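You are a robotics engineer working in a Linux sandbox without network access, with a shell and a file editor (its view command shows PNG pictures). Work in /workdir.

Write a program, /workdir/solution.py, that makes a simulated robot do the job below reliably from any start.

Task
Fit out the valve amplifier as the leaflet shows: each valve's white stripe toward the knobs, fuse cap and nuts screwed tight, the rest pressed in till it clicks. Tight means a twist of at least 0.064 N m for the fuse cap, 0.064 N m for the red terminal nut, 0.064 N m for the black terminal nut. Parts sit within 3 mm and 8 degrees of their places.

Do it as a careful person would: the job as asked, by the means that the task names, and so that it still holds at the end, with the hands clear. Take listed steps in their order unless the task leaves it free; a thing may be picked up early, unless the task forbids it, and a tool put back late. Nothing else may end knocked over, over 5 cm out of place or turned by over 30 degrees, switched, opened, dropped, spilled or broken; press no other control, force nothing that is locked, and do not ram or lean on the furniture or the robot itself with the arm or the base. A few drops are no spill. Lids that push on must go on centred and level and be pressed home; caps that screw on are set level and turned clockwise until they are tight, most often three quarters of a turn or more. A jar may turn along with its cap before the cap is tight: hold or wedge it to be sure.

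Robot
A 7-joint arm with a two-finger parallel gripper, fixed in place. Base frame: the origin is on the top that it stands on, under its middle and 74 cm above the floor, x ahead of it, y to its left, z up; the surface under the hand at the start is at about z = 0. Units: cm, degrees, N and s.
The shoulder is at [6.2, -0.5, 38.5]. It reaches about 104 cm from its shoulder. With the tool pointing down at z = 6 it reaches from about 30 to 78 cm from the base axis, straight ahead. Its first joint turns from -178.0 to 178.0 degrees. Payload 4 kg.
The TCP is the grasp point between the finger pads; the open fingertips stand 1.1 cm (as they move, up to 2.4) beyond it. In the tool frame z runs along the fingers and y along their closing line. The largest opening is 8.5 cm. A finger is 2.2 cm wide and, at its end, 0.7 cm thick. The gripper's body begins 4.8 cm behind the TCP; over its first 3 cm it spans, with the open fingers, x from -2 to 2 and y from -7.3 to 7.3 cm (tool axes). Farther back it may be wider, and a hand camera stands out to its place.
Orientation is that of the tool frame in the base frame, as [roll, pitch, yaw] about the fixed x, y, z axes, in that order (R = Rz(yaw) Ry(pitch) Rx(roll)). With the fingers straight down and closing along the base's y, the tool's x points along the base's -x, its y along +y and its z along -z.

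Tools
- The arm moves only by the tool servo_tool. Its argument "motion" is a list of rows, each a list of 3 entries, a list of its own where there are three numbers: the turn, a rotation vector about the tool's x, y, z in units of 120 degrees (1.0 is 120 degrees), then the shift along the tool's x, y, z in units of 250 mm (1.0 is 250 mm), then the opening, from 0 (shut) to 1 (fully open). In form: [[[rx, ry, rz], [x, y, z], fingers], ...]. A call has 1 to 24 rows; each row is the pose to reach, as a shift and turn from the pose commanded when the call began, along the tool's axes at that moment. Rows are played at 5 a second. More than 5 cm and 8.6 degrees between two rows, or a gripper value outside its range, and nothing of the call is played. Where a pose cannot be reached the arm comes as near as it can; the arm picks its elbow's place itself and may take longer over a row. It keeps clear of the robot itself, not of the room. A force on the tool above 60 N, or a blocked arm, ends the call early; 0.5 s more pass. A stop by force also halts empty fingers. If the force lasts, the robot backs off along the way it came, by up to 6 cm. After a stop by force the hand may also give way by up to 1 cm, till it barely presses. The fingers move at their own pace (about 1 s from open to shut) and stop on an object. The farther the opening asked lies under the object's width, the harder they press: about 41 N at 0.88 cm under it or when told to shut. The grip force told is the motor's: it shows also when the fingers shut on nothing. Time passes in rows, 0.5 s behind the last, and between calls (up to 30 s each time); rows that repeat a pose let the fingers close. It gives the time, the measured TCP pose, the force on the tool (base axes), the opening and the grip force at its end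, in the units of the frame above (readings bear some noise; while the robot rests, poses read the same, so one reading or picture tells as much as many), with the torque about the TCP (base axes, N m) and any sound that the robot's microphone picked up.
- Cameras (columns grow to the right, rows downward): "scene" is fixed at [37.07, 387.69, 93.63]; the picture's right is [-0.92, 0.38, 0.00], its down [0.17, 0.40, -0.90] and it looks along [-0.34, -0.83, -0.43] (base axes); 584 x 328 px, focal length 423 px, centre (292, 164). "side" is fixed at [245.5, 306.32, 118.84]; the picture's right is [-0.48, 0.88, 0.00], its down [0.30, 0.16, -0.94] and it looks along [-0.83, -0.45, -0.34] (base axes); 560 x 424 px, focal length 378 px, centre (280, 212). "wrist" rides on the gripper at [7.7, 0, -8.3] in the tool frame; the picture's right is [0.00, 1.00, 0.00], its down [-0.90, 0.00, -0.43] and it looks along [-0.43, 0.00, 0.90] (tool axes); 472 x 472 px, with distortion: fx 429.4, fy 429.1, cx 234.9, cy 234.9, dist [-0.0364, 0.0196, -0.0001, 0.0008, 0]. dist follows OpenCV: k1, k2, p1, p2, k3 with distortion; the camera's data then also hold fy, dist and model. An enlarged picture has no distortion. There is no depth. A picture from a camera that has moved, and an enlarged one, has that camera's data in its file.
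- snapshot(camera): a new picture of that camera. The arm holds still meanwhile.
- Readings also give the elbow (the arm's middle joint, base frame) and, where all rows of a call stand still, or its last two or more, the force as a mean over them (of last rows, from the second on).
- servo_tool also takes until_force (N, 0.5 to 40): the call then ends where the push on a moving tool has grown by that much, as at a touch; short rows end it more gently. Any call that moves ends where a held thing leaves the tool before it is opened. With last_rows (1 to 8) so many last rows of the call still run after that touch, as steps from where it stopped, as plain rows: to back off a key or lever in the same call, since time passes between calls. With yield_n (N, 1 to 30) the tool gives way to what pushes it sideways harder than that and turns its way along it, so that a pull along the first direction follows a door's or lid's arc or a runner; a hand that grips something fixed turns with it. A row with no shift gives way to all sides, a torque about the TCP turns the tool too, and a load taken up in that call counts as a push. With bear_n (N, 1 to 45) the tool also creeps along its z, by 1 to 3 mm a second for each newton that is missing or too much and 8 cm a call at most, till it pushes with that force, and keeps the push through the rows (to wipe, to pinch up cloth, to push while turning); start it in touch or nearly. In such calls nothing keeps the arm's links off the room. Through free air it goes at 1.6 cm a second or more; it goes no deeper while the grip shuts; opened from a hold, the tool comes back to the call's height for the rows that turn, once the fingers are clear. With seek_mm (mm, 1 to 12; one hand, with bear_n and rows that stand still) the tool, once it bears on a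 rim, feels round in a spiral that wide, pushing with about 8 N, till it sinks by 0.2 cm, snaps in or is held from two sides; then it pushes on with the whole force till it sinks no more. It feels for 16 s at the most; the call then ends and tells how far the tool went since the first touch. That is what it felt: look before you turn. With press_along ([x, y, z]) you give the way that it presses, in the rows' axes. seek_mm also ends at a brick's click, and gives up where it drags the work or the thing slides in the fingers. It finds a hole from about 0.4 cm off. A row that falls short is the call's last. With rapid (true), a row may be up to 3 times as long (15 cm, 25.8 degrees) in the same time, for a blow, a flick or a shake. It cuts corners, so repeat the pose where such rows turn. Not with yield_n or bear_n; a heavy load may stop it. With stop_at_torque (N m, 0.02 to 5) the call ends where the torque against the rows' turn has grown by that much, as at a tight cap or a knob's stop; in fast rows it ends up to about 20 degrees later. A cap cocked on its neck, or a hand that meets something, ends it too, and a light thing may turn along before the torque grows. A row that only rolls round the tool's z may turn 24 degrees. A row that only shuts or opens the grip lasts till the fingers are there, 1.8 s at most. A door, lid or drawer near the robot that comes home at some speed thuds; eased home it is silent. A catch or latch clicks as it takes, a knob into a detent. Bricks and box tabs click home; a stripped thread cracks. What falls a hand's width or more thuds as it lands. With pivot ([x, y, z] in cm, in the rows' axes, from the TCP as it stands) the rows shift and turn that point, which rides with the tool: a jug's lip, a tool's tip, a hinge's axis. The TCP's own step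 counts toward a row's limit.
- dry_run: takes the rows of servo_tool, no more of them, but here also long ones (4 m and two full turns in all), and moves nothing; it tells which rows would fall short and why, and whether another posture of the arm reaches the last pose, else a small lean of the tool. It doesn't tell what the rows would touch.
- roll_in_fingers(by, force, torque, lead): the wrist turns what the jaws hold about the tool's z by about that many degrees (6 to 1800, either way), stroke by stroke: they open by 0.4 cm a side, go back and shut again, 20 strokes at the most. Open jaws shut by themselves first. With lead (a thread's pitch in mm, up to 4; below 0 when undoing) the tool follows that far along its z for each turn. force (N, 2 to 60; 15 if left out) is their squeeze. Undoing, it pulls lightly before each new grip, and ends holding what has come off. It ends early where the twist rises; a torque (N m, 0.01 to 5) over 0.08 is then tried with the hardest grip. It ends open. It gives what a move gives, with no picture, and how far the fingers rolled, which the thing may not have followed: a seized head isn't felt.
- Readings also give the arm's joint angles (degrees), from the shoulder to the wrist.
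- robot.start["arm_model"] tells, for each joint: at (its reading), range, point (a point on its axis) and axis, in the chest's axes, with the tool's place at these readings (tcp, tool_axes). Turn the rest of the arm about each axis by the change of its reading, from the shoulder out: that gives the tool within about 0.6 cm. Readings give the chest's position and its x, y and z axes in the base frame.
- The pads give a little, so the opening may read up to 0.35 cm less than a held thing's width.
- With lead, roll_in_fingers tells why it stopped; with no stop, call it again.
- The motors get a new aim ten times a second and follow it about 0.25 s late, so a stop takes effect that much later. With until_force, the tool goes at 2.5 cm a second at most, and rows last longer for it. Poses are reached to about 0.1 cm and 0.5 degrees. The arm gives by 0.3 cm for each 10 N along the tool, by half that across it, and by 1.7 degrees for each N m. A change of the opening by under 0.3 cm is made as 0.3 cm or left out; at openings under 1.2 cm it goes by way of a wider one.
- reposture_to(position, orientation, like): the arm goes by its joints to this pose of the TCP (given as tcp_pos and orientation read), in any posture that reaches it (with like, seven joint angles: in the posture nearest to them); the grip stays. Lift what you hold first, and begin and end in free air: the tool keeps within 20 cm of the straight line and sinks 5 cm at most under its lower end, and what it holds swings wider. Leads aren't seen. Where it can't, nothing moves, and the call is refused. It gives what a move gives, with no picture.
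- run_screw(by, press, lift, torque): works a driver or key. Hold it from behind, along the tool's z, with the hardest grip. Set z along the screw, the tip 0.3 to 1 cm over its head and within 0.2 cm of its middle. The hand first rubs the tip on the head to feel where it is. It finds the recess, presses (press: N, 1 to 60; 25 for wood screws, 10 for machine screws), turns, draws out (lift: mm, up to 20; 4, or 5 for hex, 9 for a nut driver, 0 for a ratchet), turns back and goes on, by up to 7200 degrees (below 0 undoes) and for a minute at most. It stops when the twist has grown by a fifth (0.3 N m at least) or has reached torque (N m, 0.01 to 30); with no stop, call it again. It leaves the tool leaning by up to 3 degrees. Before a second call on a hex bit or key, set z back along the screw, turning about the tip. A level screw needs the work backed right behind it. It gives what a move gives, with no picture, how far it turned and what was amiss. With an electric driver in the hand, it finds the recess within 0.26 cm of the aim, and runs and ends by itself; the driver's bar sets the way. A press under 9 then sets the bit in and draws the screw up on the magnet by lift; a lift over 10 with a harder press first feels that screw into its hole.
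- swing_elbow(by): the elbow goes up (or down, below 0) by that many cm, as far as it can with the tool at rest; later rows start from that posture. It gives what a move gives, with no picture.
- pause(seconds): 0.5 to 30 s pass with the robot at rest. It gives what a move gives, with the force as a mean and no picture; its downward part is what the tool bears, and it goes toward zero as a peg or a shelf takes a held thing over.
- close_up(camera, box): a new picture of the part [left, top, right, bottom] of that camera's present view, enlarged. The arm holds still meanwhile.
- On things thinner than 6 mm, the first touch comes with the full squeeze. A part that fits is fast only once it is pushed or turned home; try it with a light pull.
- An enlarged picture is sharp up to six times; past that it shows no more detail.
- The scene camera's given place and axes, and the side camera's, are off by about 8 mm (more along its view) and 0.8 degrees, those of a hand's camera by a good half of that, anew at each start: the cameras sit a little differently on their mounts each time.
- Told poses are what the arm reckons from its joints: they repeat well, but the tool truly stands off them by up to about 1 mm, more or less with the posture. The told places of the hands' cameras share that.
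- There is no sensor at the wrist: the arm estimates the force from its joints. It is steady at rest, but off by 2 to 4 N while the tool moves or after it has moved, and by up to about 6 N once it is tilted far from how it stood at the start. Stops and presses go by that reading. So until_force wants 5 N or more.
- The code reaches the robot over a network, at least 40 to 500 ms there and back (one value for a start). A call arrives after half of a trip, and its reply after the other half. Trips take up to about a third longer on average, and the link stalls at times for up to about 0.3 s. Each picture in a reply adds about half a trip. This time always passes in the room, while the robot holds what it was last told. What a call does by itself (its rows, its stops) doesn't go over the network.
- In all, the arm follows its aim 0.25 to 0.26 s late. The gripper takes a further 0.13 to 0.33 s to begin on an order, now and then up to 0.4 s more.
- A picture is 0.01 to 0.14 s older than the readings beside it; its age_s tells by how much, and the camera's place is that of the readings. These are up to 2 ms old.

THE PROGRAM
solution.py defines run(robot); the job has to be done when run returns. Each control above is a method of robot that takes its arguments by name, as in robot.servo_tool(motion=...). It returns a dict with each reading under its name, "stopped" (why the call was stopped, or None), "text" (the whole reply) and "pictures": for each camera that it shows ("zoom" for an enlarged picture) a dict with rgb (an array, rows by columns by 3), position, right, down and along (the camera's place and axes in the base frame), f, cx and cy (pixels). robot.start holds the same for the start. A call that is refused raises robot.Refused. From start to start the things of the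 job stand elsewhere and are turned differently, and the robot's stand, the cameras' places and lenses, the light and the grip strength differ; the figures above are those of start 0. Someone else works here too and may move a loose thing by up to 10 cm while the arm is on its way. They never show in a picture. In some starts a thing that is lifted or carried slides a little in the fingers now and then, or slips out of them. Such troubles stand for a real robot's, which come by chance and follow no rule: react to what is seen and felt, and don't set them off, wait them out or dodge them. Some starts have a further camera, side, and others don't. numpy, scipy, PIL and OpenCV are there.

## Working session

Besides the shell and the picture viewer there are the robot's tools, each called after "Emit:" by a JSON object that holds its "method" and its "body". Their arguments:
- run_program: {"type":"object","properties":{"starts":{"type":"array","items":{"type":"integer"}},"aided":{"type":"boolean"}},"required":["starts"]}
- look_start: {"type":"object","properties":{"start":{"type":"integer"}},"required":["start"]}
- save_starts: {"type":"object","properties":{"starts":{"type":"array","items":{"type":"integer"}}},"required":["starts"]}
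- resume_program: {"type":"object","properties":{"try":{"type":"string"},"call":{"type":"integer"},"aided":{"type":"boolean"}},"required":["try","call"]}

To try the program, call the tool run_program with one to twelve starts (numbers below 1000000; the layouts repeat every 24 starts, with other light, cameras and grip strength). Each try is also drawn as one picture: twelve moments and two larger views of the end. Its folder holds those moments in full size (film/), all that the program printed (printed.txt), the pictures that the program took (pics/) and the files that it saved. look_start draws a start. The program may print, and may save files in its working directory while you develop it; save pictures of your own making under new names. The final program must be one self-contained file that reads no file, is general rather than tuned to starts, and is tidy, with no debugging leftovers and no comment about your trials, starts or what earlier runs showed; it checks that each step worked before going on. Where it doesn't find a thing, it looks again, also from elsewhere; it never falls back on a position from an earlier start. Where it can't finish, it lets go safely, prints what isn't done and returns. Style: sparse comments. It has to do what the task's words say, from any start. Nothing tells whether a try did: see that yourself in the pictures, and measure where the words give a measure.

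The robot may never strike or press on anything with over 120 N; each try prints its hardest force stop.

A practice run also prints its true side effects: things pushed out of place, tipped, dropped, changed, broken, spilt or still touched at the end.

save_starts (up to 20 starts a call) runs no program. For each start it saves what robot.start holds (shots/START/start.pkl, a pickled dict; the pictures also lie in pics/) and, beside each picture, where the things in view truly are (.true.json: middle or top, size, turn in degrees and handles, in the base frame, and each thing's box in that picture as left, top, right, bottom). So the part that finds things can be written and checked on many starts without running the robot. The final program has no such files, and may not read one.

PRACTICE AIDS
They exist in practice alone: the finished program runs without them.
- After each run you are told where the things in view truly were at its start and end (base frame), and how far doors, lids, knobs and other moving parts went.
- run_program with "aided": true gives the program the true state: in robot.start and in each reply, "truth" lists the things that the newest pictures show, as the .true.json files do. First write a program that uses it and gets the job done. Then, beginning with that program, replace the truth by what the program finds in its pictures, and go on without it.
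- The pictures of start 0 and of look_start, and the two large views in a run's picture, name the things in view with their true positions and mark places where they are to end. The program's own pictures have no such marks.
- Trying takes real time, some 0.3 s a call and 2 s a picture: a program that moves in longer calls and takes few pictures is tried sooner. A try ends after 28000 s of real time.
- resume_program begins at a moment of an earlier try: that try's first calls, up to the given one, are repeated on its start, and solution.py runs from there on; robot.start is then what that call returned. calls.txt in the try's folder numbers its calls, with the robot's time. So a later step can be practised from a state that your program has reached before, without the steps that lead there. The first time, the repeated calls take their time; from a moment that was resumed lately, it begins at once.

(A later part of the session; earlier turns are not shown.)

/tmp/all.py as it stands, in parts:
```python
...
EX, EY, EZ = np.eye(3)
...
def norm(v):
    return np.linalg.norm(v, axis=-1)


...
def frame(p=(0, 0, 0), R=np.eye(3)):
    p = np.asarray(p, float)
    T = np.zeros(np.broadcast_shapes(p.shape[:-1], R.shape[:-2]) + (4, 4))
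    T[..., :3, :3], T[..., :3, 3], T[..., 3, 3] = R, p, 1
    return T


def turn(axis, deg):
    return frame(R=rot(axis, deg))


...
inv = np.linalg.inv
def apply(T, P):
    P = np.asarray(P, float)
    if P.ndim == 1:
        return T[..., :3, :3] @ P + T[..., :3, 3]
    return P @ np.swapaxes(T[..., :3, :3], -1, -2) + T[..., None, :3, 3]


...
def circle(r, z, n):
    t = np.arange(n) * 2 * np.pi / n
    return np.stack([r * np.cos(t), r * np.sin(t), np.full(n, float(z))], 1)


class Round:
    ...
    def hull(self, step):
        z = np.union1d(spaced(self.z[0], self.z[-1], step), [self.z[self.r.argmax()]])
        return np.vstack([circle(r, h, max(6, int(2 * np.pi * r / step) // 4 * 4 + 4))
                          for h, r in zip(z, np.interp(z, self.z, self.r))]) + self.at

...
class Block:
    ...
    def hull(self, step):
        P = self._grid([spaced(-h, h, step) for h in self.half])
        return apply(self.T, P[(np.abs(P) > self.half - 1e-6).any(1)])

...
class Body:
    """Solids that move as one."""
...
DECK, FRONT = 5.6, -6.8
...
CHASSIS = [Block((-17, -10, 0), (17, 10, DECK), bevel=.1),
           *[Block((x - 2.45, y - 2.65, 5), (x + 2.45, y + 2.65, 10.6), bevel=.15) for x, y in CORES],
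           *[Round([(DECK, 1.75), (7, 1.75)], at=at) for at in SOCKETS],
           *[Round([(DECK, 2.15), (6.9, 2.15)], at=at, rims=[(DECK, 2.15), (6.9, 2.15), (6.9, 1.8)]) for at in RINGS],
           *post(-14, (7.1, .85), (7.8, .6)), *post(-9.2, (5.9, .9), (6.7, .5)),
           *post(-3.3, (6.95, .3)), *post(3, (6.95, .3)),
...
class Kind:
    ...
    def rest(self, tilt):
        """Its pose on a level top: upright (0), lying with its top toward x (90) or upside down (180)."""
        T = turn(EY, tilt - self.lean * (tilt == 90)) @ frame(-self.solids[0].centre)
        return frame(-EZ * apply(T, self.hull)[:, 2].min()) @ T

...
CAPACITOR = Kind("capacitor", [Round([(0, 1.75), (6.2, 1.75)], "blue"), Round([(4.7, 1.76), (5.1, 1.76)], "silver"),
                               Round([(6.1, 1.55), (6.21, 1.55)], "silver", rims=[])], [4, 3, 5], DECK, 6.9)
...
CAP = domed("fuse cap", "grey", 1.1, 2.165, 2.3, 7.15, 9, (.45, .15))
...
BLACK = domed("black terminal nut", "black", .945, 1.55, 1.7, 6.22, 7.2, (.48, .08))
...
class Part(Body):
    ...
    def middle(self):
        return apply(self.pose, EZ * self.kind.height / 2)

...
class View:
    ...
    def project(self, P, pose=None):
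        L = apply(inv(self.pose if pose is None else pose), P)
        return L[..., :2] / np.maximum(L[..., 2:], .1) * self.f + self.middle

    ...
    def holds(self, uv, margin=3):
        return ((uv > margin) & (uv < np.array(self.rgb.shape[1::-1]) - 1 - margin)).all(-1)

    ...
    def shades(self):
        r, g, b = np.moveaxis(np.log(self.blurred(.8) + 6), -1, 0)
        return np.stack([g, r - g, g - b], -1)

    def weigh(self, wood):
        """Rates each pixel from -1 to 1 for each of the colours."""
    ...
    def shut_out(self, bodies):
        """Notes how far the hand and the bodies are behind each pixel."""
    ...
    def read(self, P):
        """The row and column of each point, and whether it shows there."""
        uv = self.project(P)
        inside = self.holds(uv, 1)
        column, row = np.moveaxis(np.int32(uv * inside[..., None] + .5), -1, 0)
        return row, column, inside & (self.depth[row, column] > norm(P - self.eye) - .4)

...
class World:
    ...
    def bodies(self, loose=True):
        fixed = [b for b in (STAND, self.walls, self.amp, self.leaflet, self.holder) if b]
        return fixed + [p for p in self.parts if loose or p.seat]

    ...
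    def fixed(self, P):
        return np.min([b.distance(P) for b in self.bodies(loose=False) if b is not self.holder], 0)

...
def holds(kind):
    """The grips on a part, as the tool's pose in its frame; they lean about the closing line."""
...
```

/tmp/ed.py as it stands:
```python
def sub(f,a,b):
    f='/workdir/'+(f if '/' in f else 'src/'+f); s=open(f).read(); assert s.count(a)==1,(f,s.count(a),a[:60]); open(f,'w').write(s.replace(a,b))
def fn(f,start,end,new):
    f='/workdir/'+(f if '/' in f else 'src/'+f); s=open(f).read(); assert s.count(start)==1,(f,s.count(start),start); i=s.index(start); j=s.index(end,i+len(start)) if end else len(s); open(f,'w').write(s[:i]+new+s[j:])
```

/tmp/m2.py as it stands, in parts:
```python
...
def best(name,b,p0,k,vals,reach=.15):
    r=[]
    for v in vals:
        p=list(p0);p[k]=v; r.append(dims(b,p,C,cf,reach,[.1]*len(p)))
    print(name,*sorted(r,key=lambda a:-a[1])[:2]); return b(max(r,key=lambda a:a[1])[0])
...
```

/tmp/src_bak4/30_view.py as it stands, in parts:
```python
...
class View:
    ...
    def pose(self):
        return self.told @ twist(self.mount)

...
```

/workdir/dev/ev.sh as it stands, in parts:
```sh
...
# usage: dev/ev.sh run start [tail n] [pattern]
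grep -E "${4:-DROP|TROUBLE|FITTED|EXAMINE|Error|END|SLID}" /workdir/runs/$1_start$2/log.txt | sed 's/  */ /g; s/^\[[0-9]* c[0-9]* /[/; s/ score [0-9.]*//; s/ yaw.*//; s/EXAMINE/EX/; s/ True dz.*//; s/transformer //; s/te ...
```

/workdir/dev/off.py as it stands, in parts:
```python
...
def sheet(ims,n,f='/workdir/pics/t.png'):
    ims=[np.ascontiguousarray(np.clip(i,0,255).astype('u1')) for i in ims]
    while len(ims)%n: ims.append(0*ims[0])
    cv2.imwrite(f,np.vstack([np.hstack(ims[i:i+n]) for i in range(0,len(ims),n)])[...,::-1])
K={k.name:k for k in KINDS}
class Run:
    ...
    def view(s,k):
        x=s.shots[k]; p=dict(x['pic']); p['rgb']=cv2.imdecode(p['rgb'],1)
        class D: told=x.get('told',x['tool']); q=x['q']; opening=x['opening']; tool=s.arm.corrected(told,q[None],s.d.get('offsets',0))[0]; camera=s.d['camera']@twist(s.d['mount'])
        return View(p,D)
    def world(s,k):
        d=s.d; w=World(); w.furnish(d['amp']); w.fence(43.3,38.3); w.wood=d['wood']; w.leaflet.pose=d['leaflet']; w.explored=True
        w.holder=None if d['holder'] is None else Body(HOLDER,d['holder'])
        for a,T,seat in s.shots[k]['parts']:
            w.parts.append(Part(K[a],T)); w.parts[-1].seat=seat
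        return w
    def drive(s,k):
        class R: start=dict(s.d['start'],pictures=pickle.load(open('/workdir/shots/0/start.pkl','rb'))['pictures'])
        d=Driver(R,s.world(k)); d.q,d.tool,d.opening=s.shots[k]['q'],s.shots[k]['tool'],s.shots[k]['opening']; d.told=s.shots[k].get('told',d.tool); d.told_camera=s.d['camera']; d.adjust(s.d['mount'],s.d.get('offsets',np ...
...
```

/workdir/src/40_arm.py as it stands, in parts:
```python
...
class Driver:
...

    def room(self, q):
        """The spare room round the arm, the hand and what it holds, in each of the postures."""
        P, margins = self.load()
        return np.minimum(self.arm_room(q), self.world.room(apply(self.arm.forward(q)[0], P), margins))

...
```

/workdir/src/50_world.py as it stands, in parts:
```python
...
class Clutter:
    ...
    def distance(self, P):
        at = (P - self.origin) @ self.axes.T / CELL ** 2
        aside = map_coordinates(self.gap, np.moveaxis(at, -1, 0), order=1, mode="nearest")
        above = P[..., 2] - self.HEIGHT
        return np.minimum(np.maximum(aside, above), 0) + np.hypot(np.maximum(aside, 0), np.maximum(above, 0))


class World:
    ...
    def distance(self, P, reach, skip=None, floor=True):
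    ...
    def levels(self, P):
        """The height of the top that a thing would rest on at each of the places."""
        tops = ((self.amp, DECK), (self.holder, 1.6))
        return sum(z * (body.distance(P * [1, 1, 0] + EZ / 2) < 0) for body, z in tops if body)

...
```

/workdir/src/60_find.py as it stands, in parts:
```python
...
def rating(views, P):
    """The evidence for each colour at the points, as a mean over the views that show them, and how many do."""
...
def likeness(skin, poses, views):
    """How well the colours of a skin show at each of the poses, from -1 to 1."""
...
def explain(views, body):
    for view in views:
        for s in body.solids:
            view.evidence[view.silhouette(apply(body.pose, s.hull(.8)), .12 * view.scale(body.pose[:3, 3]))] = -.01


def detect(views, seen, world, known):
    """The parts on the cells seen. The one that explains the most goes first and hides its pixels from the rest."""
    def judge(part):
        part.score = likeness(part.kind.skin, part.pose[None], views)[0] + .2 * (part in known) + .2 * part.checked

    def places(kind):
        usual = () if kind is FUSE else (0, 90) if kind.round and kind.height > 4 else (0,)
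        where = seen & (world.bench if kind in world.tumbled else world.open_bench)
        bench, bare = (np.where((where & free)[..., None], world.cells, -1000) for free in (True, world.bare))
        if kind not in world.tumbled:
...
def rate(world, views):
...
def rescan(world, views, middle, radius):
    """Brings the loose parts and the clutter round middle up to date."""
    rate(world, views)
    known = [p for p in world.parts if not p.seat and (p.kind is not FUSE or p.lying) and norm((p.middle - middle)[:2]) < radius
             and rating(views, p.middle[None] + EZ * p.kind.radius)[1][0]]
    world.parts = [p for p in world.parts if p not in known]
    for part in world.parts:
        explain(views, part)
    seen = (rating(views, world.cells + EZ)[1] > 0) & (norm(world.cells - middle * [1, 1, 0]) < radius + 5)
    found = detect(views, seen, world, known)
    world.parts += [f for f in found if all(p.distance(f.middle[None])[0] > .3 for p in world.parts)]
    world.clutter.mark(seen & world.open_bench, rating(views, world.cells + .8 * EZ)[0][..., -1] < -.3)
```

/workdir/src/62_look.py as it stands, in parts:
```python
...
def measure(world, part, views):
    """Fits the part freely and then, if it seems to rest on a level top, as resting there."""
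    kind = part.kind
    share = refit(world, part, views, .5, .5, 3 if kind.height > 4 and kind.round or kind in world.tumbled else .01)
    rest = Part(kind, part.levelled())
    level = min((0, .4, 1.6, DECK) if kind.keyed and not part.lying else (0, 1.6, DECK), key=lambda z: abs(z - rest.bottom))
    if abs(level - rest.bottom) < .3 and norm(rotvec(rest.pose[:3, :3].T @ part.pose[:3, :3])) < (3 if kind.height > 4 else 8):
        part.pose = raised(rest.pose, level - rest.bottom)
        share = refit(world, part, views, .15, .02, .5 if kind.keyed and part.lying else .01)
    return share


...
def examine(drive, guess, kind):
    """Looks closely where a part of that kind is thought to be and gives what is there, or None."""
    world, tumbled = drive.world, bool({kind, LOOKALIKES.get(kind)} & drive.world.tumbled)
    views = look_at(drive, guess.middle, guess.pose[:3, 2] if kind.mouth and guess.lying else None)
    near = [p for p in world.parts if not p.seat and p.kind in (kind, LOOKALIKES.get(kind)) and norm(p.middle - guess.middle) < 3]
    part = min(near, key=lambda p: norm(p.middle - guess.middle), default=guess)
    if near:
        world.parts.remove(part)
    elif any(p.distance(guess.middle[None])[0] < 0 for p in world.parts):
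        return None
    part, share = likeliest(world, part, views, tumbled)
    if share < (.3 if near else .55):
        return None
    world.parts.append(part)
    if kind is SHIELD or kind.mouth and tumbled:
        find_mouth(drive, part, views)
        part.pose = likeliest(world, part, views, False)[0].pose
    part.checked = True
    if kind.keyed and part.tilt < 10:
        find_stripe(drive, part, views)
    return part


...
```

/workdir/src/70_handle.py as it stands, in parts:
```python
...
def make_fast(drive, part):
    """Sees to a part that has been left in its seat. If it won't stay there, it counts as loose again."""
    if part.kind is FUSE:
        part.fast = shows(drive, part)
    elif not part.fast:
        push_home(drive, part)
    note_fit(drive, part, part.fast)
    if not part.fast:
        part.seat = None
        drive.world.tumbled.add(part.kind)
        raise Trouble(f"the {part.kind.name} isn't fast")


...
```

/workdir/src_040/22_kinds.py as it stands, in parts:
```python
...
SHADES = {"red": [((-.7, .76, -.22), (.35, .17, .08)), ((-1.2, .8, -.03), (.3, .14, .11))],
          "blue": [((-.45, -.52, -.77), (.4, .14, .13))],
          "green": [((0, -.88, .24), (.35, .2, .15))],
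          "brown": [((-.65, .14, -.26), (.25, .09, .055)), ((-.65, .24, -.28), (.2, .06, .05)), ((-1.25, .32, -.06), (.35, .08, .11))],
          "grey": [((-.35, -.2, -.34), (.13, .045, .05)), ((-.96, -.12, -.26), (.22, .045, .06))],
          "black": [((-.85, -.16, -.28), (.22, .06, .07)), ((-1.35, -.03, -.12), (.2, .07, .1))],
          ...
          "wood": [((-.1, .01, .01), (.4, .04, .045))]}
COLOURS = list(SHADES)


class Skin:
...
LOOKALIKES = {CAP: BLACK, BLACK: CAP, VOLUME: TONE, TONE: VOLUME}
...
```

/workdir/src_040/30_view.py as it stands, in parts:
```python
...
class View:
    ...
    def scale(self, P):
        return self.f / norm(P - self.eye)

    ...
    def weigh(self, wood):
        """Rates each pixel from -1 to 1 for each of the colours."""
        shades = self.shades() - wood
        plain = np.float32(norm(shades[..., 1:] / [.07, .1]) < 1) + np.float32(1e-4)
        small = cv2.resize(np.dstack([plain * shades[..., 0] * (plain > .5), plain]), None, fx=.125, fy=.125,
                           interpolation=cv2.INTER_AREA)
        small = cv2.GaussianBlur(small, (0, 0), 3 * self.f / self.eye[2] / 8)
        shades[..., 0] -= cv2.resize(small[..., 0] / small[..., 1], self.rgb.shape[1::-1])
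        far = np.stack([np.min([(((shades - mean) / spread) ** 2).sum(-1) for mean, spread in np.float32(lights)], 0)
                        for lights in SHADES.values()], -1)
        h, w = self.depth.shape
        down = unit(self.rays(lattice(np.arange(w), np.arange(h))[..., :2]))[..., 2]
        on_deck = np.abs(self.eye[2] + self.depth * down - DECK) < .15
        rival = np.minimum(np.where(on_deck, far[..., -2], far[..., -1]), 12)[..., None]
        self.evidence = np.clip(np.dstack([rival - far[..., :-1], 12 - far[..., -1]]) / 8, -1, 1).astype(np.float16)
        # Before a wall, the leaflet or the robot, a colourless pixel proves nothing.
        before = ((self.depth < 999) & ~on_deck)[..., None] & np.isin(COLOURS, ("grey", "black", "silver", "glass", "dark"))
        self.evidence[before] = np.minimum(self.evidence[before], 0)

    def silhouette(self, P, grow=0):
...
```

Emit:
{"method": "run_program", "body": {"starts": [150,151,152,153,154,155,156], "aided": true}}

```text
start 150: the program ran to its end; ended at 253 s after 79 calls; force stops 0; side effects: none; picture: runs/042_start150/film.png
truly, at the start (base frame, cm): transformer cover middle [21.7, -37.0, 2.9], turned -145.0 degrees; transformer cover middle [25.2, -48.2, 2.9], turned -126.0 degrees; red terminal nut middle [30.8, -31.8, 0.9], turned -10.0 degrees; small valve middle [52.4, -9.5, 1.4], turned 117.0 degrees; small valve middle [70.5, -11.7, 1.4], turned -122.0 degrees; valve shield middle [47.6, 15.9, 2.1], turned -68.0 degrees; valve shield middle [41.3, 29.9, 2.1], turned 73.0 degrees; medium valve middle [75.9, 6.5, 1.8], turned 166.0 degrees; large valve middle [66.2, 13.0, 2.0], turned -141.0 degrees; large valve middle [32.9, 16.5, 2.0], turned 40.0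 degrees; leaflet middle [51.2, -31.4, 13.3], turned -135.0 degrees; amplifier chassis middle [31.8, -12.0, 5.3], turned -135.0 degrees
truly, at the end (base frame, cm): fuse middle [50.6, 2.0, 1.6], turned -135.0 degrees; transformer cover middle [21.7, -37.0, 2.9], turned -145.0 degrees; transformer cover middle [25.2, -48.2, 2.9], turned -126.0 degrees; capacitor middle [17.5, -27.9, 1.8], turned -99.0 degrees; red terminal nut middle [38.9, 13.5, 0.9], turned 74.0 degrees; large knob middle [3.4, -23.4, 0.9], turned 59.0 degrees; small knob middle [11.7, -23.5, 0.9], turned 39.0 degrees; small valve middle [52.4, -9.5, 1.4], turned 117.0 degrees; valve shield middle [47.6, 15.9, 2.1], turned -68.0 degrees; valve shield middle [41.3, 29.9, 2.1], turned 73.0 degrees; medium valve middle [75.9, 6.5, 1.8], turned 166.0 degrees; large valve middle [66.2, 13.0, 2.0], turned -141.0 degrees; large valve middle [32.9, 16.5, 2.0], turned 40.0 degrees; amplifier chassis middle [31.8, -12.0, 5.3], turned -135.0 degrees; leaflet middle [51.2, -31.4, 13.3], turned -135.0 degrees
Stopped: the red terminal nut slipped out.
Not done: transformer cover, transformer cover, capacitor, capacitor, fuse, fuse cap, red terminal nut, black terminal nut, lamp lens, large knob, small knob, small valve, small valve, valve shield, valve shield, medium valve, large valve, large valve

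start 151: the program ran to its end; ended at 1067 s after 478 calls; force stops 0; side effects: none; picture: runs/042_start151/film.png
truly, at the start (base frame, cm): fuse middle [49.7, 2.3, 1.6], turned -134.0 degrees; transformer cover middle [12.4, -45.6, 2.9], turned -33.0 degrees; small valve middle [50.9, -11.1, 1.4], turned 144.0 degrees; small valve middle [74.4, -11.3, 1.4], turned -153.0 degrees; valve shield middle [48.9, 22.9, 2.1], turned 52.0 degrees; valve shield middle [25.8, 13.7, 2.1], turned -163.0 degrees; medium valve middle [66.3, 12.9, 1.8], turned -150.0 degrees; large valve middle [38.3, 28.0, 2.0], turned 172.0 degrees; large valve middle [64.3, -4.2, 2.0], turned 138.0 degrees; valve holder middle [57.0, 4.8, 0.8], turned -134.0 degrees; switch tip middle [63.2, 19.4, 0.9], turned -135.0 degrees; thumb wheel middle [68.3, 14.5, 0.4], turned -135.0 degrees; thumb wheel middle [72.5, 10.2, 0.4], turned -135.0 degrees; orange knob middle [59.0, 23.6, 0.8], turned -135.0 degrees; cap nut middle [67.3, 23.5, 0.8], turned -135.0 degrees; tailpiece middle [74.4, 16.4, 0.6], turned -135.0 degrees
truly, at the end (base frame, cm): fuse middle [49.7, 2.3, 1.6], turned -134.0 degrees; transformer cover middle [16.7, -39.3, 2.9], turned -120.0 degrees; transformer cover middle [12.4, -45.6, 2.9], turned -33.0 degrees; capacitor middle [39.0, -13.6, 8.7], turned -149.0 degrees; capacitor middle [9.5, 9.7, 1.7], turned -161.0 degrees; red terminal nut middle [24.7, -11.6, 6.6], turned -101.0 degrees; lamp lens middle [41.3, 12.1, 0.8], turned -173.0 degrees; small knob middle [34.5, -29.1, 0.9], turned -74.0 degrees; small valve middle [50.9, -11.1, 1.4], turned 144.0 degrees; valve shield middle [48.9, 22.9, 2.1], turned 52.0 degrees; valve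 shield middle [25.8, 13.7, 2.1], turned -163.0 degrees; medium valve middle [66.3, 12.9, 1.8], turned -150.0 degrees; large valve middle [38.3, 28.0, 2.0], turned 172.0 degrees; large valve middle [64.3, -4.2, 2.0], turned 138.0 degrees; amplifier chassis middle [31.8, -12.0, 5.3], turned -135.0 degrees; leaflet middle [51.2, -31.4, 13.3], turned -135.0 degrees
Stopped: no red terminal nut is in sight.
Not done: red terminal nut, large knob, lamp lens, fuse cap, black terminal nut, small knob, small valve

start 152: the program ran to its end; ended at 320 s after 106 calls; force stops 0; side effects: none; picture: runs/042_start152/film.png
truly, at the start (base frame, cm): transformer cover middle [40.0, -24.5, 2.9], turned 58.0 degrees; small valve middle [54.5, 42.5, 1.4], turned -99.0 degrees; valve shield middle [24.0, 43.8, 2.1], turned -10.0 degrees; valve shield middle [12.6, 24.4, 2.1], turned -87.0 degrees; large valve middle [43.1, 61.6, 2.1], turned -80.0 degrees; large valve middle [44.6, 29.4, 2.0], turned -3.0 degrees; leaflet middle [58.4, 14.0, 13.3], turned -90.0 degrees; amplifier chassis middle [31.0, 14.0, 5.3], turned -90.0 degrees; valve holder middle [38.0, 44.0, 0.8], turned -90.0 degrees
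truly, at the end (base frame, cm): fuse middle [34.4, 37.2, 1.6], turned -90.0 degrees; transformer cover middle [42.5, -10.5, 2.9], turned -90.0 degrees; transformer cover middle [40.0, -24.5, 2.9], turned 58.0 degrees; capacitor middle [32.6, -7.9, 1.8], turned -156.0 degrees; fuse cap middle [29.8, -18.2, 1.2], turned 128.0 degrees; red terminal nut middle [21.2, -19.6, 0.9], turned -33.0 degrees; black terminal nut middle [17.1, -6.8, 0.9], turned 125.0 degrees; lamp lens middle [25.0, 36.0, 0.8], turned -154.0 degrees; large knob middle [18.8, -12.7, 0.9], turned 24.0 degrees; valve shield middle [24.0, 43.8, 2.1], turned -10.0 degrees; valve shield middle [12.6, 24.4, 2.1], turned -87.0 degrees; medium valve middle [11.0, 37.2, 1.8], turned -115.0 degrees; large valve middle [43.1, 61.6, 2.1], turned -80.0 degrees; large valve middle [44.6, 29.4, 2.0], turned -3.0 degrees; amplifier chassis middle [31.0, 14.0, 5.3], turned -90.0 degrees; leaflet middle [58.4, 14.0, 13.3], turned -90.0 degrees
Stopped: no free way there.
Not done: transformer cover, transformer cover, capacitor, capacitor, fuse, fuse cap, red terminal nut, black terminal nut, lamp lens, large knob, small knob, small valve, small valve, valve shield, valve shield, medium valve, large valve, large valve

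start 153: the program ran to its end; ended at 1173 s after 453 calls; force stops 0; side effects: none; picture: runs/042_start153/film.png
truly, at the start (base frame, cm): transformer cover middle [10.6, -45.2, 2.9], turned -134.0 degrees; lamp lens middle [46.9, 19.0, 0.8], turned -167.0 degrees; small valve middle [47.7, 7.9, 1.4], turned 124.0 degrees; small valve middle [61.7, 17.9, 1.4], turned 62.0 degrees; valve shield middle [72.5, -4.5, 2.1], turned 149.0 degrees; valve shield middle [39.4, 12.8, 2.1], turned -64.0 degrees; medium valve middle [70.4, 9.0, 1.8], turned 14.0 degrees; large valve middle [31.1, 24.6, 2.0], turned 49.0 degrees; large valve middle [19.9, 11.2, 2.0], turned -25.0 degrees; black knob middle [61.2, 33.6, 0.8], turned -135.0 degrees; orange knob middle [59.0, 23.6, 0.8], turned -135.0 degrees; black knob middle [63.1, 27.7, 0.8], turned -135.0 degrees
truly, at the end (base frame, cm): fuse middle [50.6, 2.0, 1.6], turned -135.0 degrees; transformer cover middle [21.8, -38.7, 2.9], turned -25.0 degrees; transformer cover middle [10.6, -45.2, 2.9], turned -134.0 degrees; capacitor middle [17.6, -31.6, 3.1], turned -131.0 degrees; fuse cap middle [33.1, -3.6, 6.8], turned -71.0 degrees; red terminal nut middle [7.7, -15.9, 0.9], turned -163.0 degrees; lamp lens middle [33.5, -0.7, 6.7], turned 29.0 degrees; small knob middle [10.5, -31.7, 0.9], turned -58.0 degrees; small valve middle [47.7, 7.9, 1.4], turned 124.0 degrees; valve shield middle [72.5, -4.5, 2.1], turned 149.0 degrees; valve shield middle [39.4, 12.8, 2.1], turned -64.0 degrees; medium valve middle [70.4, 9.0, 1.8], turned 14.0 degrees; large valve middle [31.1, 24.6, 2.0], turned 49.0 degrees; large valve middle [19.9, 11.2, 2.0], turned -25.0 degrees; amplifier chassis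 middle [31.8, -12.0, 5.3], turned -135.0 degrees; leaflet middle [51.2, -31.4, 13.3], turned -135.0 degrees
Stopped: no fuse cap is in sight.
Not done: fuse cap, small valve, large knob, capacitor, small knob, black terminal nut, red terminal nut

start 154: the program ran to its end; ended at 2734 s after 879 calls; force stops 0; side effects: none; picture: runs/042_start154/film.png
truly, at the start (base frame, cm): fuse middle [29.4, 42.2, 1.6], turned -90.0 degrees; transformer cover middle [38.3, -3.1, 2.9], turned 12.0 degrees; lamp lens middle [22.7, 52.5, 0.8], turned -178.0 degrees; small valve middle [23.0, 41.9, 1.4], turned -29.0 degrees; small valve middle [4.8, 30.5, 1.4], turned -44.0 degrees; valve shield middle [13.1, 44.0, 2.1], turned -114.0 degrees; valve shield middle [47.5, 49.9, 2.1], turned 40.0 degrees; medium valve middle [49.6, 60.4, 1.8], turned 79.0 degrees; large valve middle [6.2, 61.3, 2.0], turned 144.0 degrees; large valve middle [39.7, 33.6, 2.0], turned -3.0 degrees; orange knob middle [20.0, 63.4, 0.8], turned -90.0 degrees; valve holder middle [33.0, 49.0, 0.8], turned -90.0 degrees; black knob middle [20.0, 69.2, 0.8], turned -90.0 degrees; cap nut middle [26.0, 69.2, 0.8], turned -90.0 degrees; amplifier chassis middle [26.0, 19.0, 5.3], turned -90.0 degrees
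truly, at the end (base frame, cm): fuse middle [29.4, 42.2, 1.6], turned -90.0 degrees; transformer cover middle [38.3, -3.1, 2.9], turned 12.0 degrees; capacitor middle [32.2, 23.0, 8.7], turned -71.0 degrees; capacitor middle [33.1, 27.1, 7.3], turned 95.0 degrees; black terminal nut middle [20.8, 11.1, 6.5], turned 131.0 degrees; small knob middle [11.8, -6.7, 0.9], turned -158.0 degrees; small valve middle [23.0, 41.9, 1.4], turned -29.0 degrees; small valve middle [4.8, 30.5, 1.4], turned -44.0 degrees; valve shield middle [13.1, 44.0, 2.1], turned -114.0 degrees; valve shield middle [47.5, 49.9, 2.1], turned 40.0 degrees; large valve middle [6.2, 61.3, 2.0], turned 144.0 degrees; large valve middle [39.7, 33.6, 2.0], turned -3.0 degrees; amplifier chassis middle [26.0, 19.0, 5.3], turned -90.0 degrees; leaflet middle [53.4, 19.0, 13.3], turned -90.0 degrees
Stopped: no black terminal nut is in sight.
Not done: black terminal nut, fuse cap, small valve, red terminal nut, large knob, lamp lens, small knob

start 155: the program ran to its end; ended at 1356 s after 498 calls; force stops 1, the hardest at 62 N; side effects: none; picture: runs/042_start155/film.png
truly, at the start (base frame, cm): transformer cover middle [37.7, -6.7, 2.9], turned 0.0 degrees; transformer cover middle [53.6, -17.4, 2.9], turned -130.0 degrees; black terminal nut middle [44.5, 10.4, 0.9], turned -74.0 degrees; small valve middle [58.6, 50.1, 1.4], turned -123.0 degrees; valve shield middle [48.0, 45.5, 2.1], turned -98.0 degrees; valve shield middle [21.8, 43.7, 2.1], turned 82.0 degrees; medium valve middle [9.1, 45.5, 1.8], turned 119.0 degrees; large valve middle [44.2, 60.8, 2.1], turned -101.0 degrees; large valve middle [17.0, 60.3, 2.0], turned -146.0 degrees; leaflet middle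 [58.4, 19.0, 13.3], turned -90.0 degrees; amplifier chassis middle [31.0, 19.0, 5.3], turned -90.0 degrees; valve holder middle [38.0, 49.0, 0.8], turned -90.0 degrees
truly, at the end (base frame, cm): fuse middle [34.4, 42.2, 1.6], turned -90.0 degrees; transformer cover middle [37.7, -6.7, 2.9], turned 0.0 degrees; transformer cover middle [53.6, -17.4, 2.9], turned -130.0 degrees; capacitor middle [4.8, 56.9, 1.8], turned -90.0 degrees; black terminal nut middle [44.5, 10.4, 0.9], turned -74.0 degrees; lamp lens middle [30.8, 26.0, 7.9], turned -177.0 degrees; large knob middle [25.3, -4.4, 0.9], turned 140.0 degrees; small knob middle [44.8, 3.2, 0.9], turned 135.0 degrees; small valve middle [10.0, -7.9, 1.4], turned -44.0 degrees; small valve middle [30.6, 32.2, 10.1], turned -90.0 degrees; valve shield middle [48.0, 45.5, 2.1], turned -98.0 degrees; valve shield middle [21.8, 43.7, 2.1], turned 82.0 degrees; medium valve middle [9.1, 45.5, 1.8], turned 119.0 degrees; large valve middle [44.2, 60.8, 2.1], turned -101.0 degrees; large valve middle [17.0, 60.3, 2.0], turned -146.0 degrees; amplifier chassis middle [31.0, 19.0, 5.3], turned -90.0 degrees
Stopped: no lamp lens is in sight.
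Not done: lamp lens, red terminal nut, small knob, capacitor, large knob, black terminal nut, fuse cap

start 156: the program ran to its end; ended at 1228 s after 488 calls; force stops 0; side effects: none; picture: runs/042_start156/film.png
truly, at the start (base frame, cm): fuse middle [50.6, 2.0, 1.6], turned -135.0 degrees; transformer cover middle [24.5, -37.5, 2.9], turned 36.0 degrees; transformer cover middle [22.2, -54.5, 2.9], turned -90.0 degrees; small valve middle [44.7, -20.7, 1.4], turned -78.0 degrees; small valve middle [44.4, 8.2, 1.4], turned 77.0 degrees; valve shield middle [74.7, -9.9, 2.1], turned 36.0 degrees; valve shield middle [43.0, 30.4, 2.1], turned -79.0 degrees; medium valve middle [51.5, -11.7, 1.8], turned 109.0 degrees; large valve middle [66.3, 16.0, 2.2], turned 148.0 degrees; large valve middle [61.6, -3.5, 2.1], turned -41.0 degrees; valve holder middle [58.0, 4.2, 0.8], turned -135.0 degrees; amplifier chassis middle [31.8, -12.0, 5.3], turned -135.0 degrees; leaflet middle [51.2, -31.4, 13.3], turned -135.0 degrees; switch tip middle [63.2, 19.4, 0.9], turned -135.0 degrees; thumb wheel middle [68.3, 14.5, 0.4], turned -135.0 degrees; thumb wheel middle [72.5, 10.2, 0.4], turned -135.0 degrees
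truly, at the end (base frame, cm): fuse middle [50.6, 2.0, 1.6], turned -135.0 degrees; transformer cover middle [24.5, -37.5, 2.9], turned 36.0 degrees; transformer cover middle [22.2, -54.5, 2.9], turned -90.0 degrees; capacitor middle [10.0, -28.5, 1.8], turned 40.0 degrees; fuse cap middle [34.6, -3.8, 6.8], turned 9.0 degrees; red terminal nut middle [20.6, -13.6, 7.5], turned -180.0 degrees; black terminal nut middle [16.2, -7.2, 0.9], turned -76.0 degrees; lamp lens middle [31.8, 9.9, 0.8], turned -135.0 degrees; small valve middle [44.7, -20.7, 1.4], turned -78.0 degrees; small valve middle [44.4, 8.2, 1.4], turned 77.0 degrees; valve shield middle [74.7, -9.9, 2.1], turned 36.0 degrees; valve shield middle [43.0, 30.4, 2.1], turned -79.0 degrees; medium valve middle [51.5, -11.7, 1.8], turned 109.0 degrees; large valve middle [66.3, 16.0, 2.2], turned 148.0 degrees; large valve middle [61.6, -3.5, 2.1], turned -41.0 degrees; amplifier chassis middle [31.8, -12.0, 5.3], turned -135.0 degrees
Stopped: no fuse cap is in sight.
Not done: fuse cap, small valve, black terminal nut, small knob, lamp lens, capacitor, large knob
```

```bash
cd /workdir; for s in 151 153 154 155 156; do echo "== $s"; grep -E "CASE|dragged|DROP|SURVEY|TROUBLE|FITTED|EXAMINE|Error|way_out" runs/042_start$s/log.txt | grep -v "servo_tool" | sed 's/  */ /g; s/^\[[0-9]* c[0-9]* /[/; s/ yaw.*//; s/EXAMINE/EX/; s/terminal //; s/ score [0-9.]*//; s/ True dz.*//; s/\(\.[0-9]\)[0-9]/\1/g; s/array//' | sed -n '/CASE\|DROP/,$p' | cut -c1-80 | awk '!/NONE/ || n++<3' | tail -n 17; done
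```

```text
== 151
[p28] CASE capacitor 90 45 [9.3 9.3 1.7]
[p31] dragged [ 0.2 3.5 -2.2]
[p50] SURVEY
[p52] EX capacitor [ 13.5 -27.4 1.7] err [ 0.1 0.0 -0.0] tilt 90.0 90
[p57] EX capacitor [50.2 37.5 3.0] err [ 0.0 0.0 -0.0] tilt 0.0 0
[p62] FITTED capacitor
[p64] EX red nut [ 11.2 -37.4 0.8] err [0.0 0.0 0. ] tilt 0.0 0
[p66] DROP red nut [ 3.2 -2.0 16.5]
[p66] TROUBLE the red nut slipped out
[p85] SURVEY
[p103] SURVEY
[p130] SURVEY
== 153
[p31] dragged [2. 3.4 6.1]
[p50] SURVEY
[p52] EX lamp lens [10.9 -6.3 0.9 ] err [-0.0 -0.0 -0.0] tilt 0.0 0
[p52] way_out (62, ([4.9, 4.9, 0. ]))
[p54] EX lamp lens [15.7 -1.2 0.7] NONE
[p57] EX lamp lens [12.9 -3.9 0.9 ] err [-0.0 -0.0 -0.0] tilt 0.0 0
[p57] way_out (38, ([6.5, 2.7, 0. ]))
[p59] EX lamp lens [19.3 -1.4 0.7] NONE
[p62] EX lamp lens [15.2 -3.1 0.7] err [ 0.0 0.0 -0.0] tilt 0.0 0
[p67] FITTED lamp lens
[p69] EX fuse cap [ -1.1 -26.4 1.1] err [-0.0 -0.0 -0. ] tilt 0.0 0
[p71] DROP fuse cap [-8.1 -3.6 16.5]
[p71] TROUBLE the fuse cap slipped out
[p90] SURVEY
[p92] EX fuse cap [ 14.7 -51.2 0.8] err [-0.0 -0.0 -0.0] tilt 0.0 0
[p110] SURVEY
[p138] SURVEY
== 154
[p137] way_out (44, ([7., 0., 0.]))
[p142] EX small knob [11.3 -6.5 0.9 ] err [0.0 0.0 0.0] tilt 0.0 0
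[p142] way_out (50, ([7., 0., 0.]))
[p144] EX capacitor [ 36.6 -11.7 1.7] err [-0.0 -0.0 -0.0] tilt 90.0 90
[p149] EX capacitor [15.8 59.1 2.9] err [-0.0 0.0 -0.0] tilt 0.0 0
[p151] DROP capacitor [-7.4 0.1 18.3]
[p151] TROUBLE the capacitor slipped out
[p170] SURVEY
[p172] EX capacitor [27.9 -5.1 1.7] err [-0.0 0.0 -0.0] tilt 90.0 90
[p177] FITTED capacitor
[p179] EX black nut [ 22.5 -16.0 0.8] err [ 0.0 -0.0 0. ] tilt 0.0 0
[p181] DROP black nut [ 6.7 -4.4 16.4]
[p181] TROUBLE the black nut slipped out
[p200] SURVEY
[p202] EX black nut [ 30.0 -19.4 1.1] err [ 0. 0.0 -0.0] tilt 0.0 0
[p220] SURVEY
[p246] SURVEY
== 155
[p28] CASE small valve 90 -45 [10.4 -7.9 1.4]
[p31] dragged [1.2 0.4 4.2]
[p34] EX small valve [12.7 -5.6 4.2 ] NONE
[p37] EX small valve [10.2 -7.9 1.4] err [0.0 0.0 0.0] tilt 90.1 90
[p37] way_out None
[p39] EX capacitor [ 17.7 -11.4 1.7] err [ 0.0 -0.0 -0.0] tilt 90.0 90
[p44] EX small valve [58.7 50.2 1.4] err [0.0 0.0 0.0] tilt 91.2 91
[p52] EX small valve [ 6.9 32.9 4.2] err [-0.0 0.0 0.0] tilt 0.0 0
[p57] FITTED small valve
[p59] EX lamp lens [16.9 37.3 0.7] err [0.0 0.0 0.0] tilt 0.0 0
[p61] DROP lamp lens [-6.9 -0.1 16.3]
[p61] TROUBLE the lamp lens slipped out
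[p80] SURVEY
[p98] SURVEY
[p124] SURVEY
== 156
[p27] CASE red nut 0 45 [8.7 8.7 0.8]
[p30] dragged [1.7 1.8 3.8]
[p49] SURVEY
[p67] SURVEY
[p73] EX red nut [8.9 8.9 0.8] err [ 0.0 0.0 -0.0] tilt 0.0 0
[p73] way_out (68, ([7., 0., 0.]))
[p75] EX red nut [15.8 8.8 0.8] err [-0.0 -0.0 -0.0] tilt 0.0 0
[p80] FITTED red nut
[p82] EX fuse cap [ 17.5 -34.6 1.1] err [-0.0 0. -0.0] tilt 0.0 0
[p84] DROP fuse cap [-7.7 -3.8 16.5]
[p84] TROUBLE the fuse cap slipped out
[p103] SURVEY
[p105] EX fuse cap [16.2 -7.1 0.8] err [-0.0 0.0 -0.0] tilt 0.0 0
[p123] SURVEY
[p151] SURVEY
```

```bash
cd /workdir; export OMP_NUM_THREADS=1; cat > dev/tdeck.py <<'E'
exec(open('/workdir/dev/off.py').read())
ims=[]
for n,k0,name,P in ((151,66,'red terminal nut',(24.7,-11.6,6.6)),(153,71,'fuse cap',(33.1,-3.6,6.8)),(154,181,'black terminal nut',(20.8,11.1,6.5)),(154,151,'capacitor',(33.1,27.1,7.3)),(155,61,'lamp lens',(30.8,26,7.9)),(156,84,'fuse cap',(34.6,-3.8,6.8))):
    R=Run('042_start%d'%n); P=np.array(P); kind=K[name]
    t=[t for t in R.shots[k0]['truth'] if t['name']==name and norm(P-t['centre'])<1]; w=R.world(k0)
    ks=[k for k in range(k0,k0+19) if R.view(k).holds(R.view(k).project(P),20)]
    V=[R.view(k0)]; rate(w,V); best=[]
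    for tilt in (0,90,180):
        T=frame(P*[1,1,0]+5.6*EZ)@turn(EZ,np.arange(0,360,20))@kind.rest(tilt); s=likeness(kind.skin,T,V); best.append(s.max())
    V=[R.view(k0)]; before=list(w.parts); w.tumbled.add(kind); rescan(w,V,P,16)
    print(n,name,apply(inv(w.amp.pose),P).round(1),t and t[0]['tilt'],np.array(best),[(p.kind.name[:8],p.middle.round(1),round(p.tilt),round(float(p.score),2)) for p in w.parts if p not in before])
    for k in ks[:2]:
        v=R.view(k); x,y=np.int32(v.project(P)); im=np.pad(v.rgb,((50,50),(50,50),(0,0)))[y:y+100,x:x+100]; ims.append(cv2.resize(im,(230,230),interpolation=cv2.INTER_CUBIC))
sheet(ims,6)
E
python3 dev/tdeck.py
```

```text
151 red terminal nut [ 4.8 -5.3  6.6] 90 [0.73 0.71 0.73] []
153 fuse cap [-6.8 -5.1  6.8] 0 [0.77 0.63 0.78] []
154 black terminal nut [ 7.9 -5.2  6.5] 0 [0.14 0.19 0.19] []
154 capacitor [-8.   7.1  7.3] [] [-0.61 -0.51 -0.65] []
155 lamp lens [-6.9 -0.2  7.8] 0 [-0.01 -0.01 -0.01] []
156 fuse cap [-7.7 -3.8  6.7] 0 [0.77 0.58 0.78] []
```

View /workdir/pics/t.png

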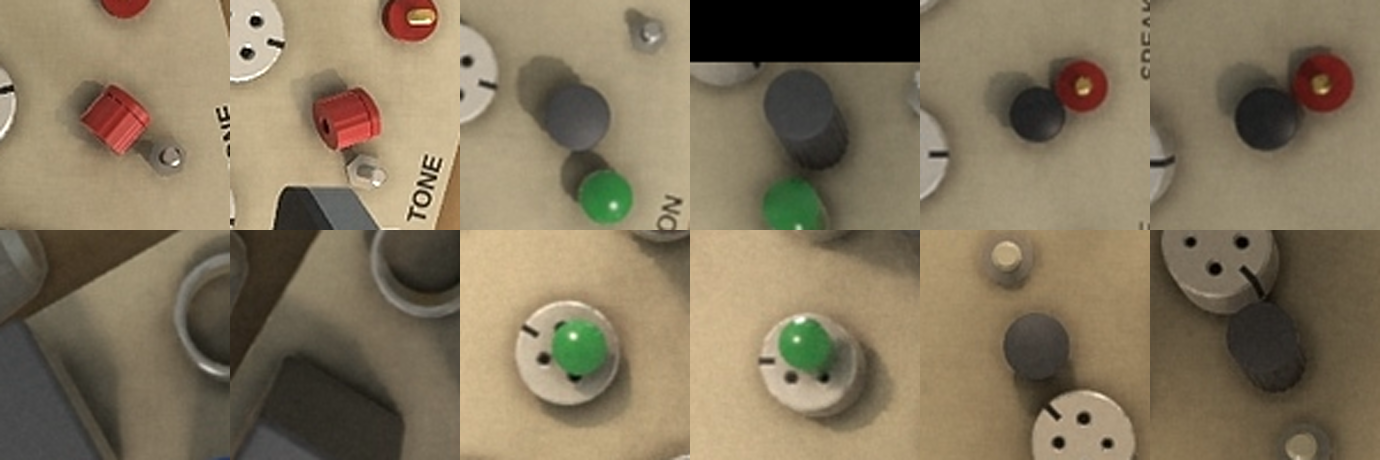

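```bash
cd /workdir; export OMP_NUM_THREADS=1; cat > /tmp/t.py <<'E'
exec(open('/workdir/dev/off.py').read())
R=Run('042_start154'); w=R.world(181); P=np.array([20.8,11.1,7.2])
for k in range(181,200):
    v=R.view(k)
    if v.holds(v.project(P),20):
        v.shut_out(w.bodies(False)); v.weigh(w.wood); r,c,s=v.read(P+circle(.5,0,4)); print(k,s,(v.shades()[r,c]-w.wood).mean(0),v.evidence[r,c][:,[4,5,8]].mean(0))
for k in (151,153,160,169,175,180): print(k,[(apply(inv(w.amp.pose),t['centre']).round(1),t['tilt']) for t in R.shots[k]['truth'] if t['name']=='capacitor'])
E
python3 /tmp/t.py; grep -n "levels\|explain(" src/*.py
```

```text
181 [ True  True  True  True] [-0.8  -0.2  -0.33] [0.93 0.34 0.51]
186 [ True  True  True  True] [-0.93 -0.2  -0.31] [0.97 0.45 0.57]
199 [ True  True  True  True] [-0.97 -0.2  -0.35] [1.   0.97 0.84]
151 [(array([-7.4,  0.1, 10.2]), 0)]
153 [(array([24.2,  1.9,  1.8]), 90)]
160 []
169 [(array([24.2,  1.9,  1.8]), 90)]
175 [(array([-3.7,  6.2, 12.2]), 0), (array([-7.4,  0.1, 10.2]), 0)]
180 []
src/50_world.py:68:    def levels(self, P):
src/60_find.py:79:def explain(views, body):
src/60_find.py:96:        levels = world.levels(world.cells)[..., None]
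src/60_find.py:97:        tops = np.where(seen[..., None] & (levels > 0), world.cells + levels * EZ, -1000)
src/60_find.py:111:            explain(views, best)
src/60_find.py:168:    explain(views, Body(CHASSIS[1:], world.amp.pose))
src/60_find.py:170:        explain(views, Body(HOLDER[1:], world.holder.pose))
src/60_find.py:180:        explain(views, part)
src/62_look.py:121:            foot = frame(part.middle * [1, 1, 0] + EZ * world.levels(part.middle[None]))
```

```bash
cd /workdir; export OMP_NUM_THREADS=1; python3 - <<'E'
exec(open('/workdir/dev/ed.py').read())
fn('50_world.py','    def levels(self, P):','    def room(','''    def levels(self, P):
        """The height of the top that a thing would rest on at each of the places."""
        z = np.zeros(P.shape[:-1])
        for body in filter(None, (self.holder, self.amp, *(p for p in self.parts if p.seat))):
            for s in body.solids:
                if s.extent[0] > 1.7 and s.colour != "glass":
                    top = body.pose[2, 3] + s.centre[2] + s.extent[2]
                    z = np.maximum(z, top * (Body([s], body.pose).distance(P * [1, 1, 0] + EZ * (top - .3), .1) < 0))
        return z

    def tumble(self, kind):
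        self.tumbled |= {kind, LOOKALIKES.get(kind, kind)}

''')
import re
for f in ('40_arm.py','70_handle.py','80_job.py'):
    s=open('src/'+f).read(); s=s.replace('world.tumbled.add(','world.tumble('); open('src/'+f,'w').write(s)
sub('62_look.py','world, tumbled = drive.world, bool({kind, LOOKALIKES.get(kind)} & drive.world.tumbled)','world, tumbled = drive.world, kind in drive.world.tumbled')
sub('62_look.py','''    level = min((0, .4, 1.6, DECK) if kind.keyed and not part.lying else (0, 1.6, DECK), key=lambda z: abs(z - rest.bottom))
''','''    levels = [0, 1.6, DECK, *world.levels(part.middle[None])] + [.4] * (kind.keyed and not part.lying)
    level = min(levels, key=lambda z: abs(z - rest.bottom))
''')
sub('60_find.py','''def explain(views, body):
    for view in views:
        for s in body.solids:
            view.evidence[view.silhouette(apply(body.pose, s.hull(.8)), .12 * view.scale(body.pose[:3, 3]))] = -.01
''','''def explain(views, body, colours=True):
    """The pixels that a body covers are no longer evidence for those colours."""
    for view in views:
        for s in body.solids:
            mask = view.silhouette(apply(body.pose, s.hull(.8)), .12 * view.scale(body.pose[:3, 3]))
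            view.evidence[mask] = np.where(colours, -.01, view.evidence[mask])
''')
sub('60_find.py','''    explain(views, Body(CHASSIS[1:], world.amp.pose))
''','''    explain(views, Body(CHASSIS[1:3] + CHASSIS[10:], world.amp.pose))
    explain(views, Body(CHASSIS[3:10], world.amp.pose), COLOURLESS)
''')
sub('22_kinds.py','COLOURS = list(SHADES)\n','COLOURS = list(SHADES)\nCOLOURLESS = np.isin(COLOURS, ("grey", "black", "silver", "glass", "dark"))\n')
sub('30_view.py','& np.isin(COLOURS, ("grey", "black", "silver", "glass", "dark"))','& COLOURLESS')
sub('60_find.py','''        levels = world.levels(world.cells)[..., None]
        tops = np.where(seen[..., None] & (levels > 0), world.cells + levels * EZ, -1000)
''','''        tops = np.where(seen[..., None] & (floor[..., 2:] > 0), floor, -1000)
''')
sub('60_find.py','def detect(views, seen, world, known):\n    """The parts on the cells seen.','def detect(views, floor, seen, world, known):\n    """The parts on the points of floor that are seen.')
sub('60_find.py','''    seen = (rating(views, world.cells + EZ)[1] > 0) & (norm(world.cells - middle * [1, 1, 0]) < radius + 5)
    found = detect(views, seen, world, known)
''','''    floor = world.cells + world.levels(world.cells)[..., None] * EZ
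    seen = (rating(views, floor + EZ)[1] > 0) & (norm(world.cells - middle * [1, 1, 0]) < radius + 5)
    found = detect(views, floor, seen, world, known)
''')
s=open('dev/tdeck.py').read().replace('w.tumbled.add(kind)','w.tumble(kind)').replace('(33.1,27.1,7.3)','(26.1,26.4,10.2)').replace("sheet(ims,6)",""); open('dev/tdeck.py','w').write(s)
E
python3 dev/tdeck.py; dev/sec.sh 042 154 'CASE' 22 'refit|STEP|took|inhand|plan' 120 | tail -16; grep -h -B3 "60 N\|force on the tool above\|stopped in row" runs/042_start155/log.txt | grep -v "as much as" | cut -c1-220 | tail -5
```

```text
151 red terminal nut [ 4.8 -5.3  6.6] 90 [0.73 0.71 0.73] [('red term', array([ 24.8, -11.7,   6.5]), 180, 0.76)]
153 fuse cap [-6.8 -5.1  6.8] 0 [0.77 0.63 0.78] [('fuse cap', array([33.1, -3.7,  6.8]), 180, 0.78)]
154 black terminal nut [ 7.9 -5.2  6.5] 0 [0.14 0.19 0.19] []
154 capacitor [-7.3  0.1 10.2] 0 [ 0.16 -0.49 -0.04] []
155 lamp lens [-6.9 -0.2  7.8] 0 [0.58 0.72 0.8 ] [('lamp len', array([30.9, 26.1,  7.8]), 180, 0.79)]
156 fuse cap [-7.7 -3.8  6.7] 0 [0.77 0.58 0.78] [('fuse cap', array([34.7, -3.8,  6.8]), 0, 0.76)]
[c112 p33] EXAMINE small knob [11.23 -6.43 0.9 ] score 0.83 err [-0. 0.11 -0.02] tilt 0.0 0 yaw 0.0 161.0 False
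[c112 p33] way_out (50, array([7., 0., 0.]))
[c117 p33] {'uf': 6} [13.05, -5.71, 4.13] F [0.4, -1.8, -0.4] w 0.0 touch
[c127 p35] EXAMINE small knob [18.2 -6.39 0.88] NONE
[c133 p38] mouth small knob [ 0. -0.01] 1
[c133 p38] EXAMINE small knob [11.5 -6.45 0.9 ] score 0.84 err [ 0.02 0.03 -0.01] tilt 0.0 0 yaw 0.0 161.0 False
[c133 p38] way_out (50, array([7., 0., 0.]))
[c138 p38] {'uf': 6} [13.68, -5.99, 4.11] F [0.8, -1.8, 0.5] w 0.0 touch
[c147 p40] EXAMINE small knob [18.62 -6.47 0.89] NONE
[c153 p43] mouth small knob [0. 0.01] 1
[c153 p43] EXAMINE small knob [11.38 -6.45 0.9 ] score 0.84 err [-0.1 0.04 -0. ] tilt 0.0 0 yaw 0.0 161.0 False
[c153 p43] way_out (50, array([7., 0., 0.]))
[c158 p43] {'uf': 6} [13.54, -5.94, 4.13] F [0.6, -2.1, 0.7] w 0.0 touch
[c167 p45] EXAMINE small knob [18.5 -6.46 0.9 ] NONE
[c208 p64] SURVEY
[c213 p66] mouth small knob [0. 0.01] 1
[378 c159 p42]   inhand [-0.02  0.3   0.03] 0.48 0.48 829 err [ 0.04 -0.    0.04] tilt 90.1 90 yaw 89.9 -90.0
--
[397 c172 p45]    refit small valve 0.2 share 0.81 err [-0.01  0.02  0.01] tilt 91.2 91 yaw -41.0 -123.0
[404 c181 p46]  took w 2.75 2.84
[445 c209 p47]   inhand [-0.04 -0.3   0.05] 0.5 0.49 765 err [-0.09 -0.   -0.01] tilt 0.1 0 yaw -144.0 21.0
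```

```bash
cd /workdir; export OMP_NUM_THREADS=1; grep -n "force on\|stopped" runs/042_start155/log.txt | grep -v "as much as\|torque" | cut -c1-250 | head -3; cat > /tmp/t.py <<'E'
exec(open('/workdir/dev/off.py').read())
R=Run('042_start154')
for k0,kind,P,z in ((151,CAPACITOR,(26.1,26.4,10.2),7.05),(181,BLACK,(20.8,11.1,6.5),5.65),(181,CAP,(20.8,11.1,6.5),5.65)):
    w=R.world(k0); P=np.array(P); V=[R.view(k) for k in range(k0+1,k0+19)]; before=list(w.parts); w.tumble(kind); rate(w,V)
    T=frame(P*[1,1,0]+z*EZ); print(likeness(kind.skin,T[None],V),[likeness(kind.skin,T[None],[v]).round(2)[0].item() for v in V if v.holds(v.project(P))],w.levels(P[None]),w.fixed(apply(T,np.outer([.2,.5,.8],EZ*kind.height))))
    rescan(w,V,np.zeros(3),200); print([(p.kind.name[:8],p.middle.round(1),round(p.tilt),round(float(p.score),2)) for p in w.parts if p.middle[2]>6 and not p.seat])
    v=[v for v in V if v.holds(v.project(P),30)][0]; x,y=np.int32(v.project(P)); e=v.evidence[y-30:y+30,x-30:x+30]
    globals().setdefault('ims',[]).extend(cv2.resize(np.float32(i),(240,240),interpolation=cv2.INTER_NEAREST) for i in (v.rgb[y-30:y+30,x-30:x+30],127+127*np.float32(e[...,[4,5,1 if kind is CAPACITOR else 6]])))
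sheet(ims,6)
E
python3 /tmp/t.py
```

```text
80:[1090 c398 p104]      reposture_to {} [17.56, -21.5, 125.22] F [-1.9, 10.5, -4.3] w 8.51 stopped: the force on the tool passed its limit at 62 N (the readings are from after the stop); the commanded pose is now the measured one
[0.66] [0.37, 0.7] [7.] [1.29 3.   3.  ]
[('capacito', array([26.2, 26.5, 10.1]), 0, 0.65)]
[0.43] [0.0, 0.11, 0.43, 0.62] [5.6] [0.39 0.9  1.39]
[('black te', array([20.8, 10.9,  6.5]), 90, 0.47)]
[0.16] [0.0, 0.05, 0.15, 0.22] [5.6] [0.51 1.2  1.68]
[('black te', array([20.8, 10.9,  6.5]), 90, 0.47)]
```

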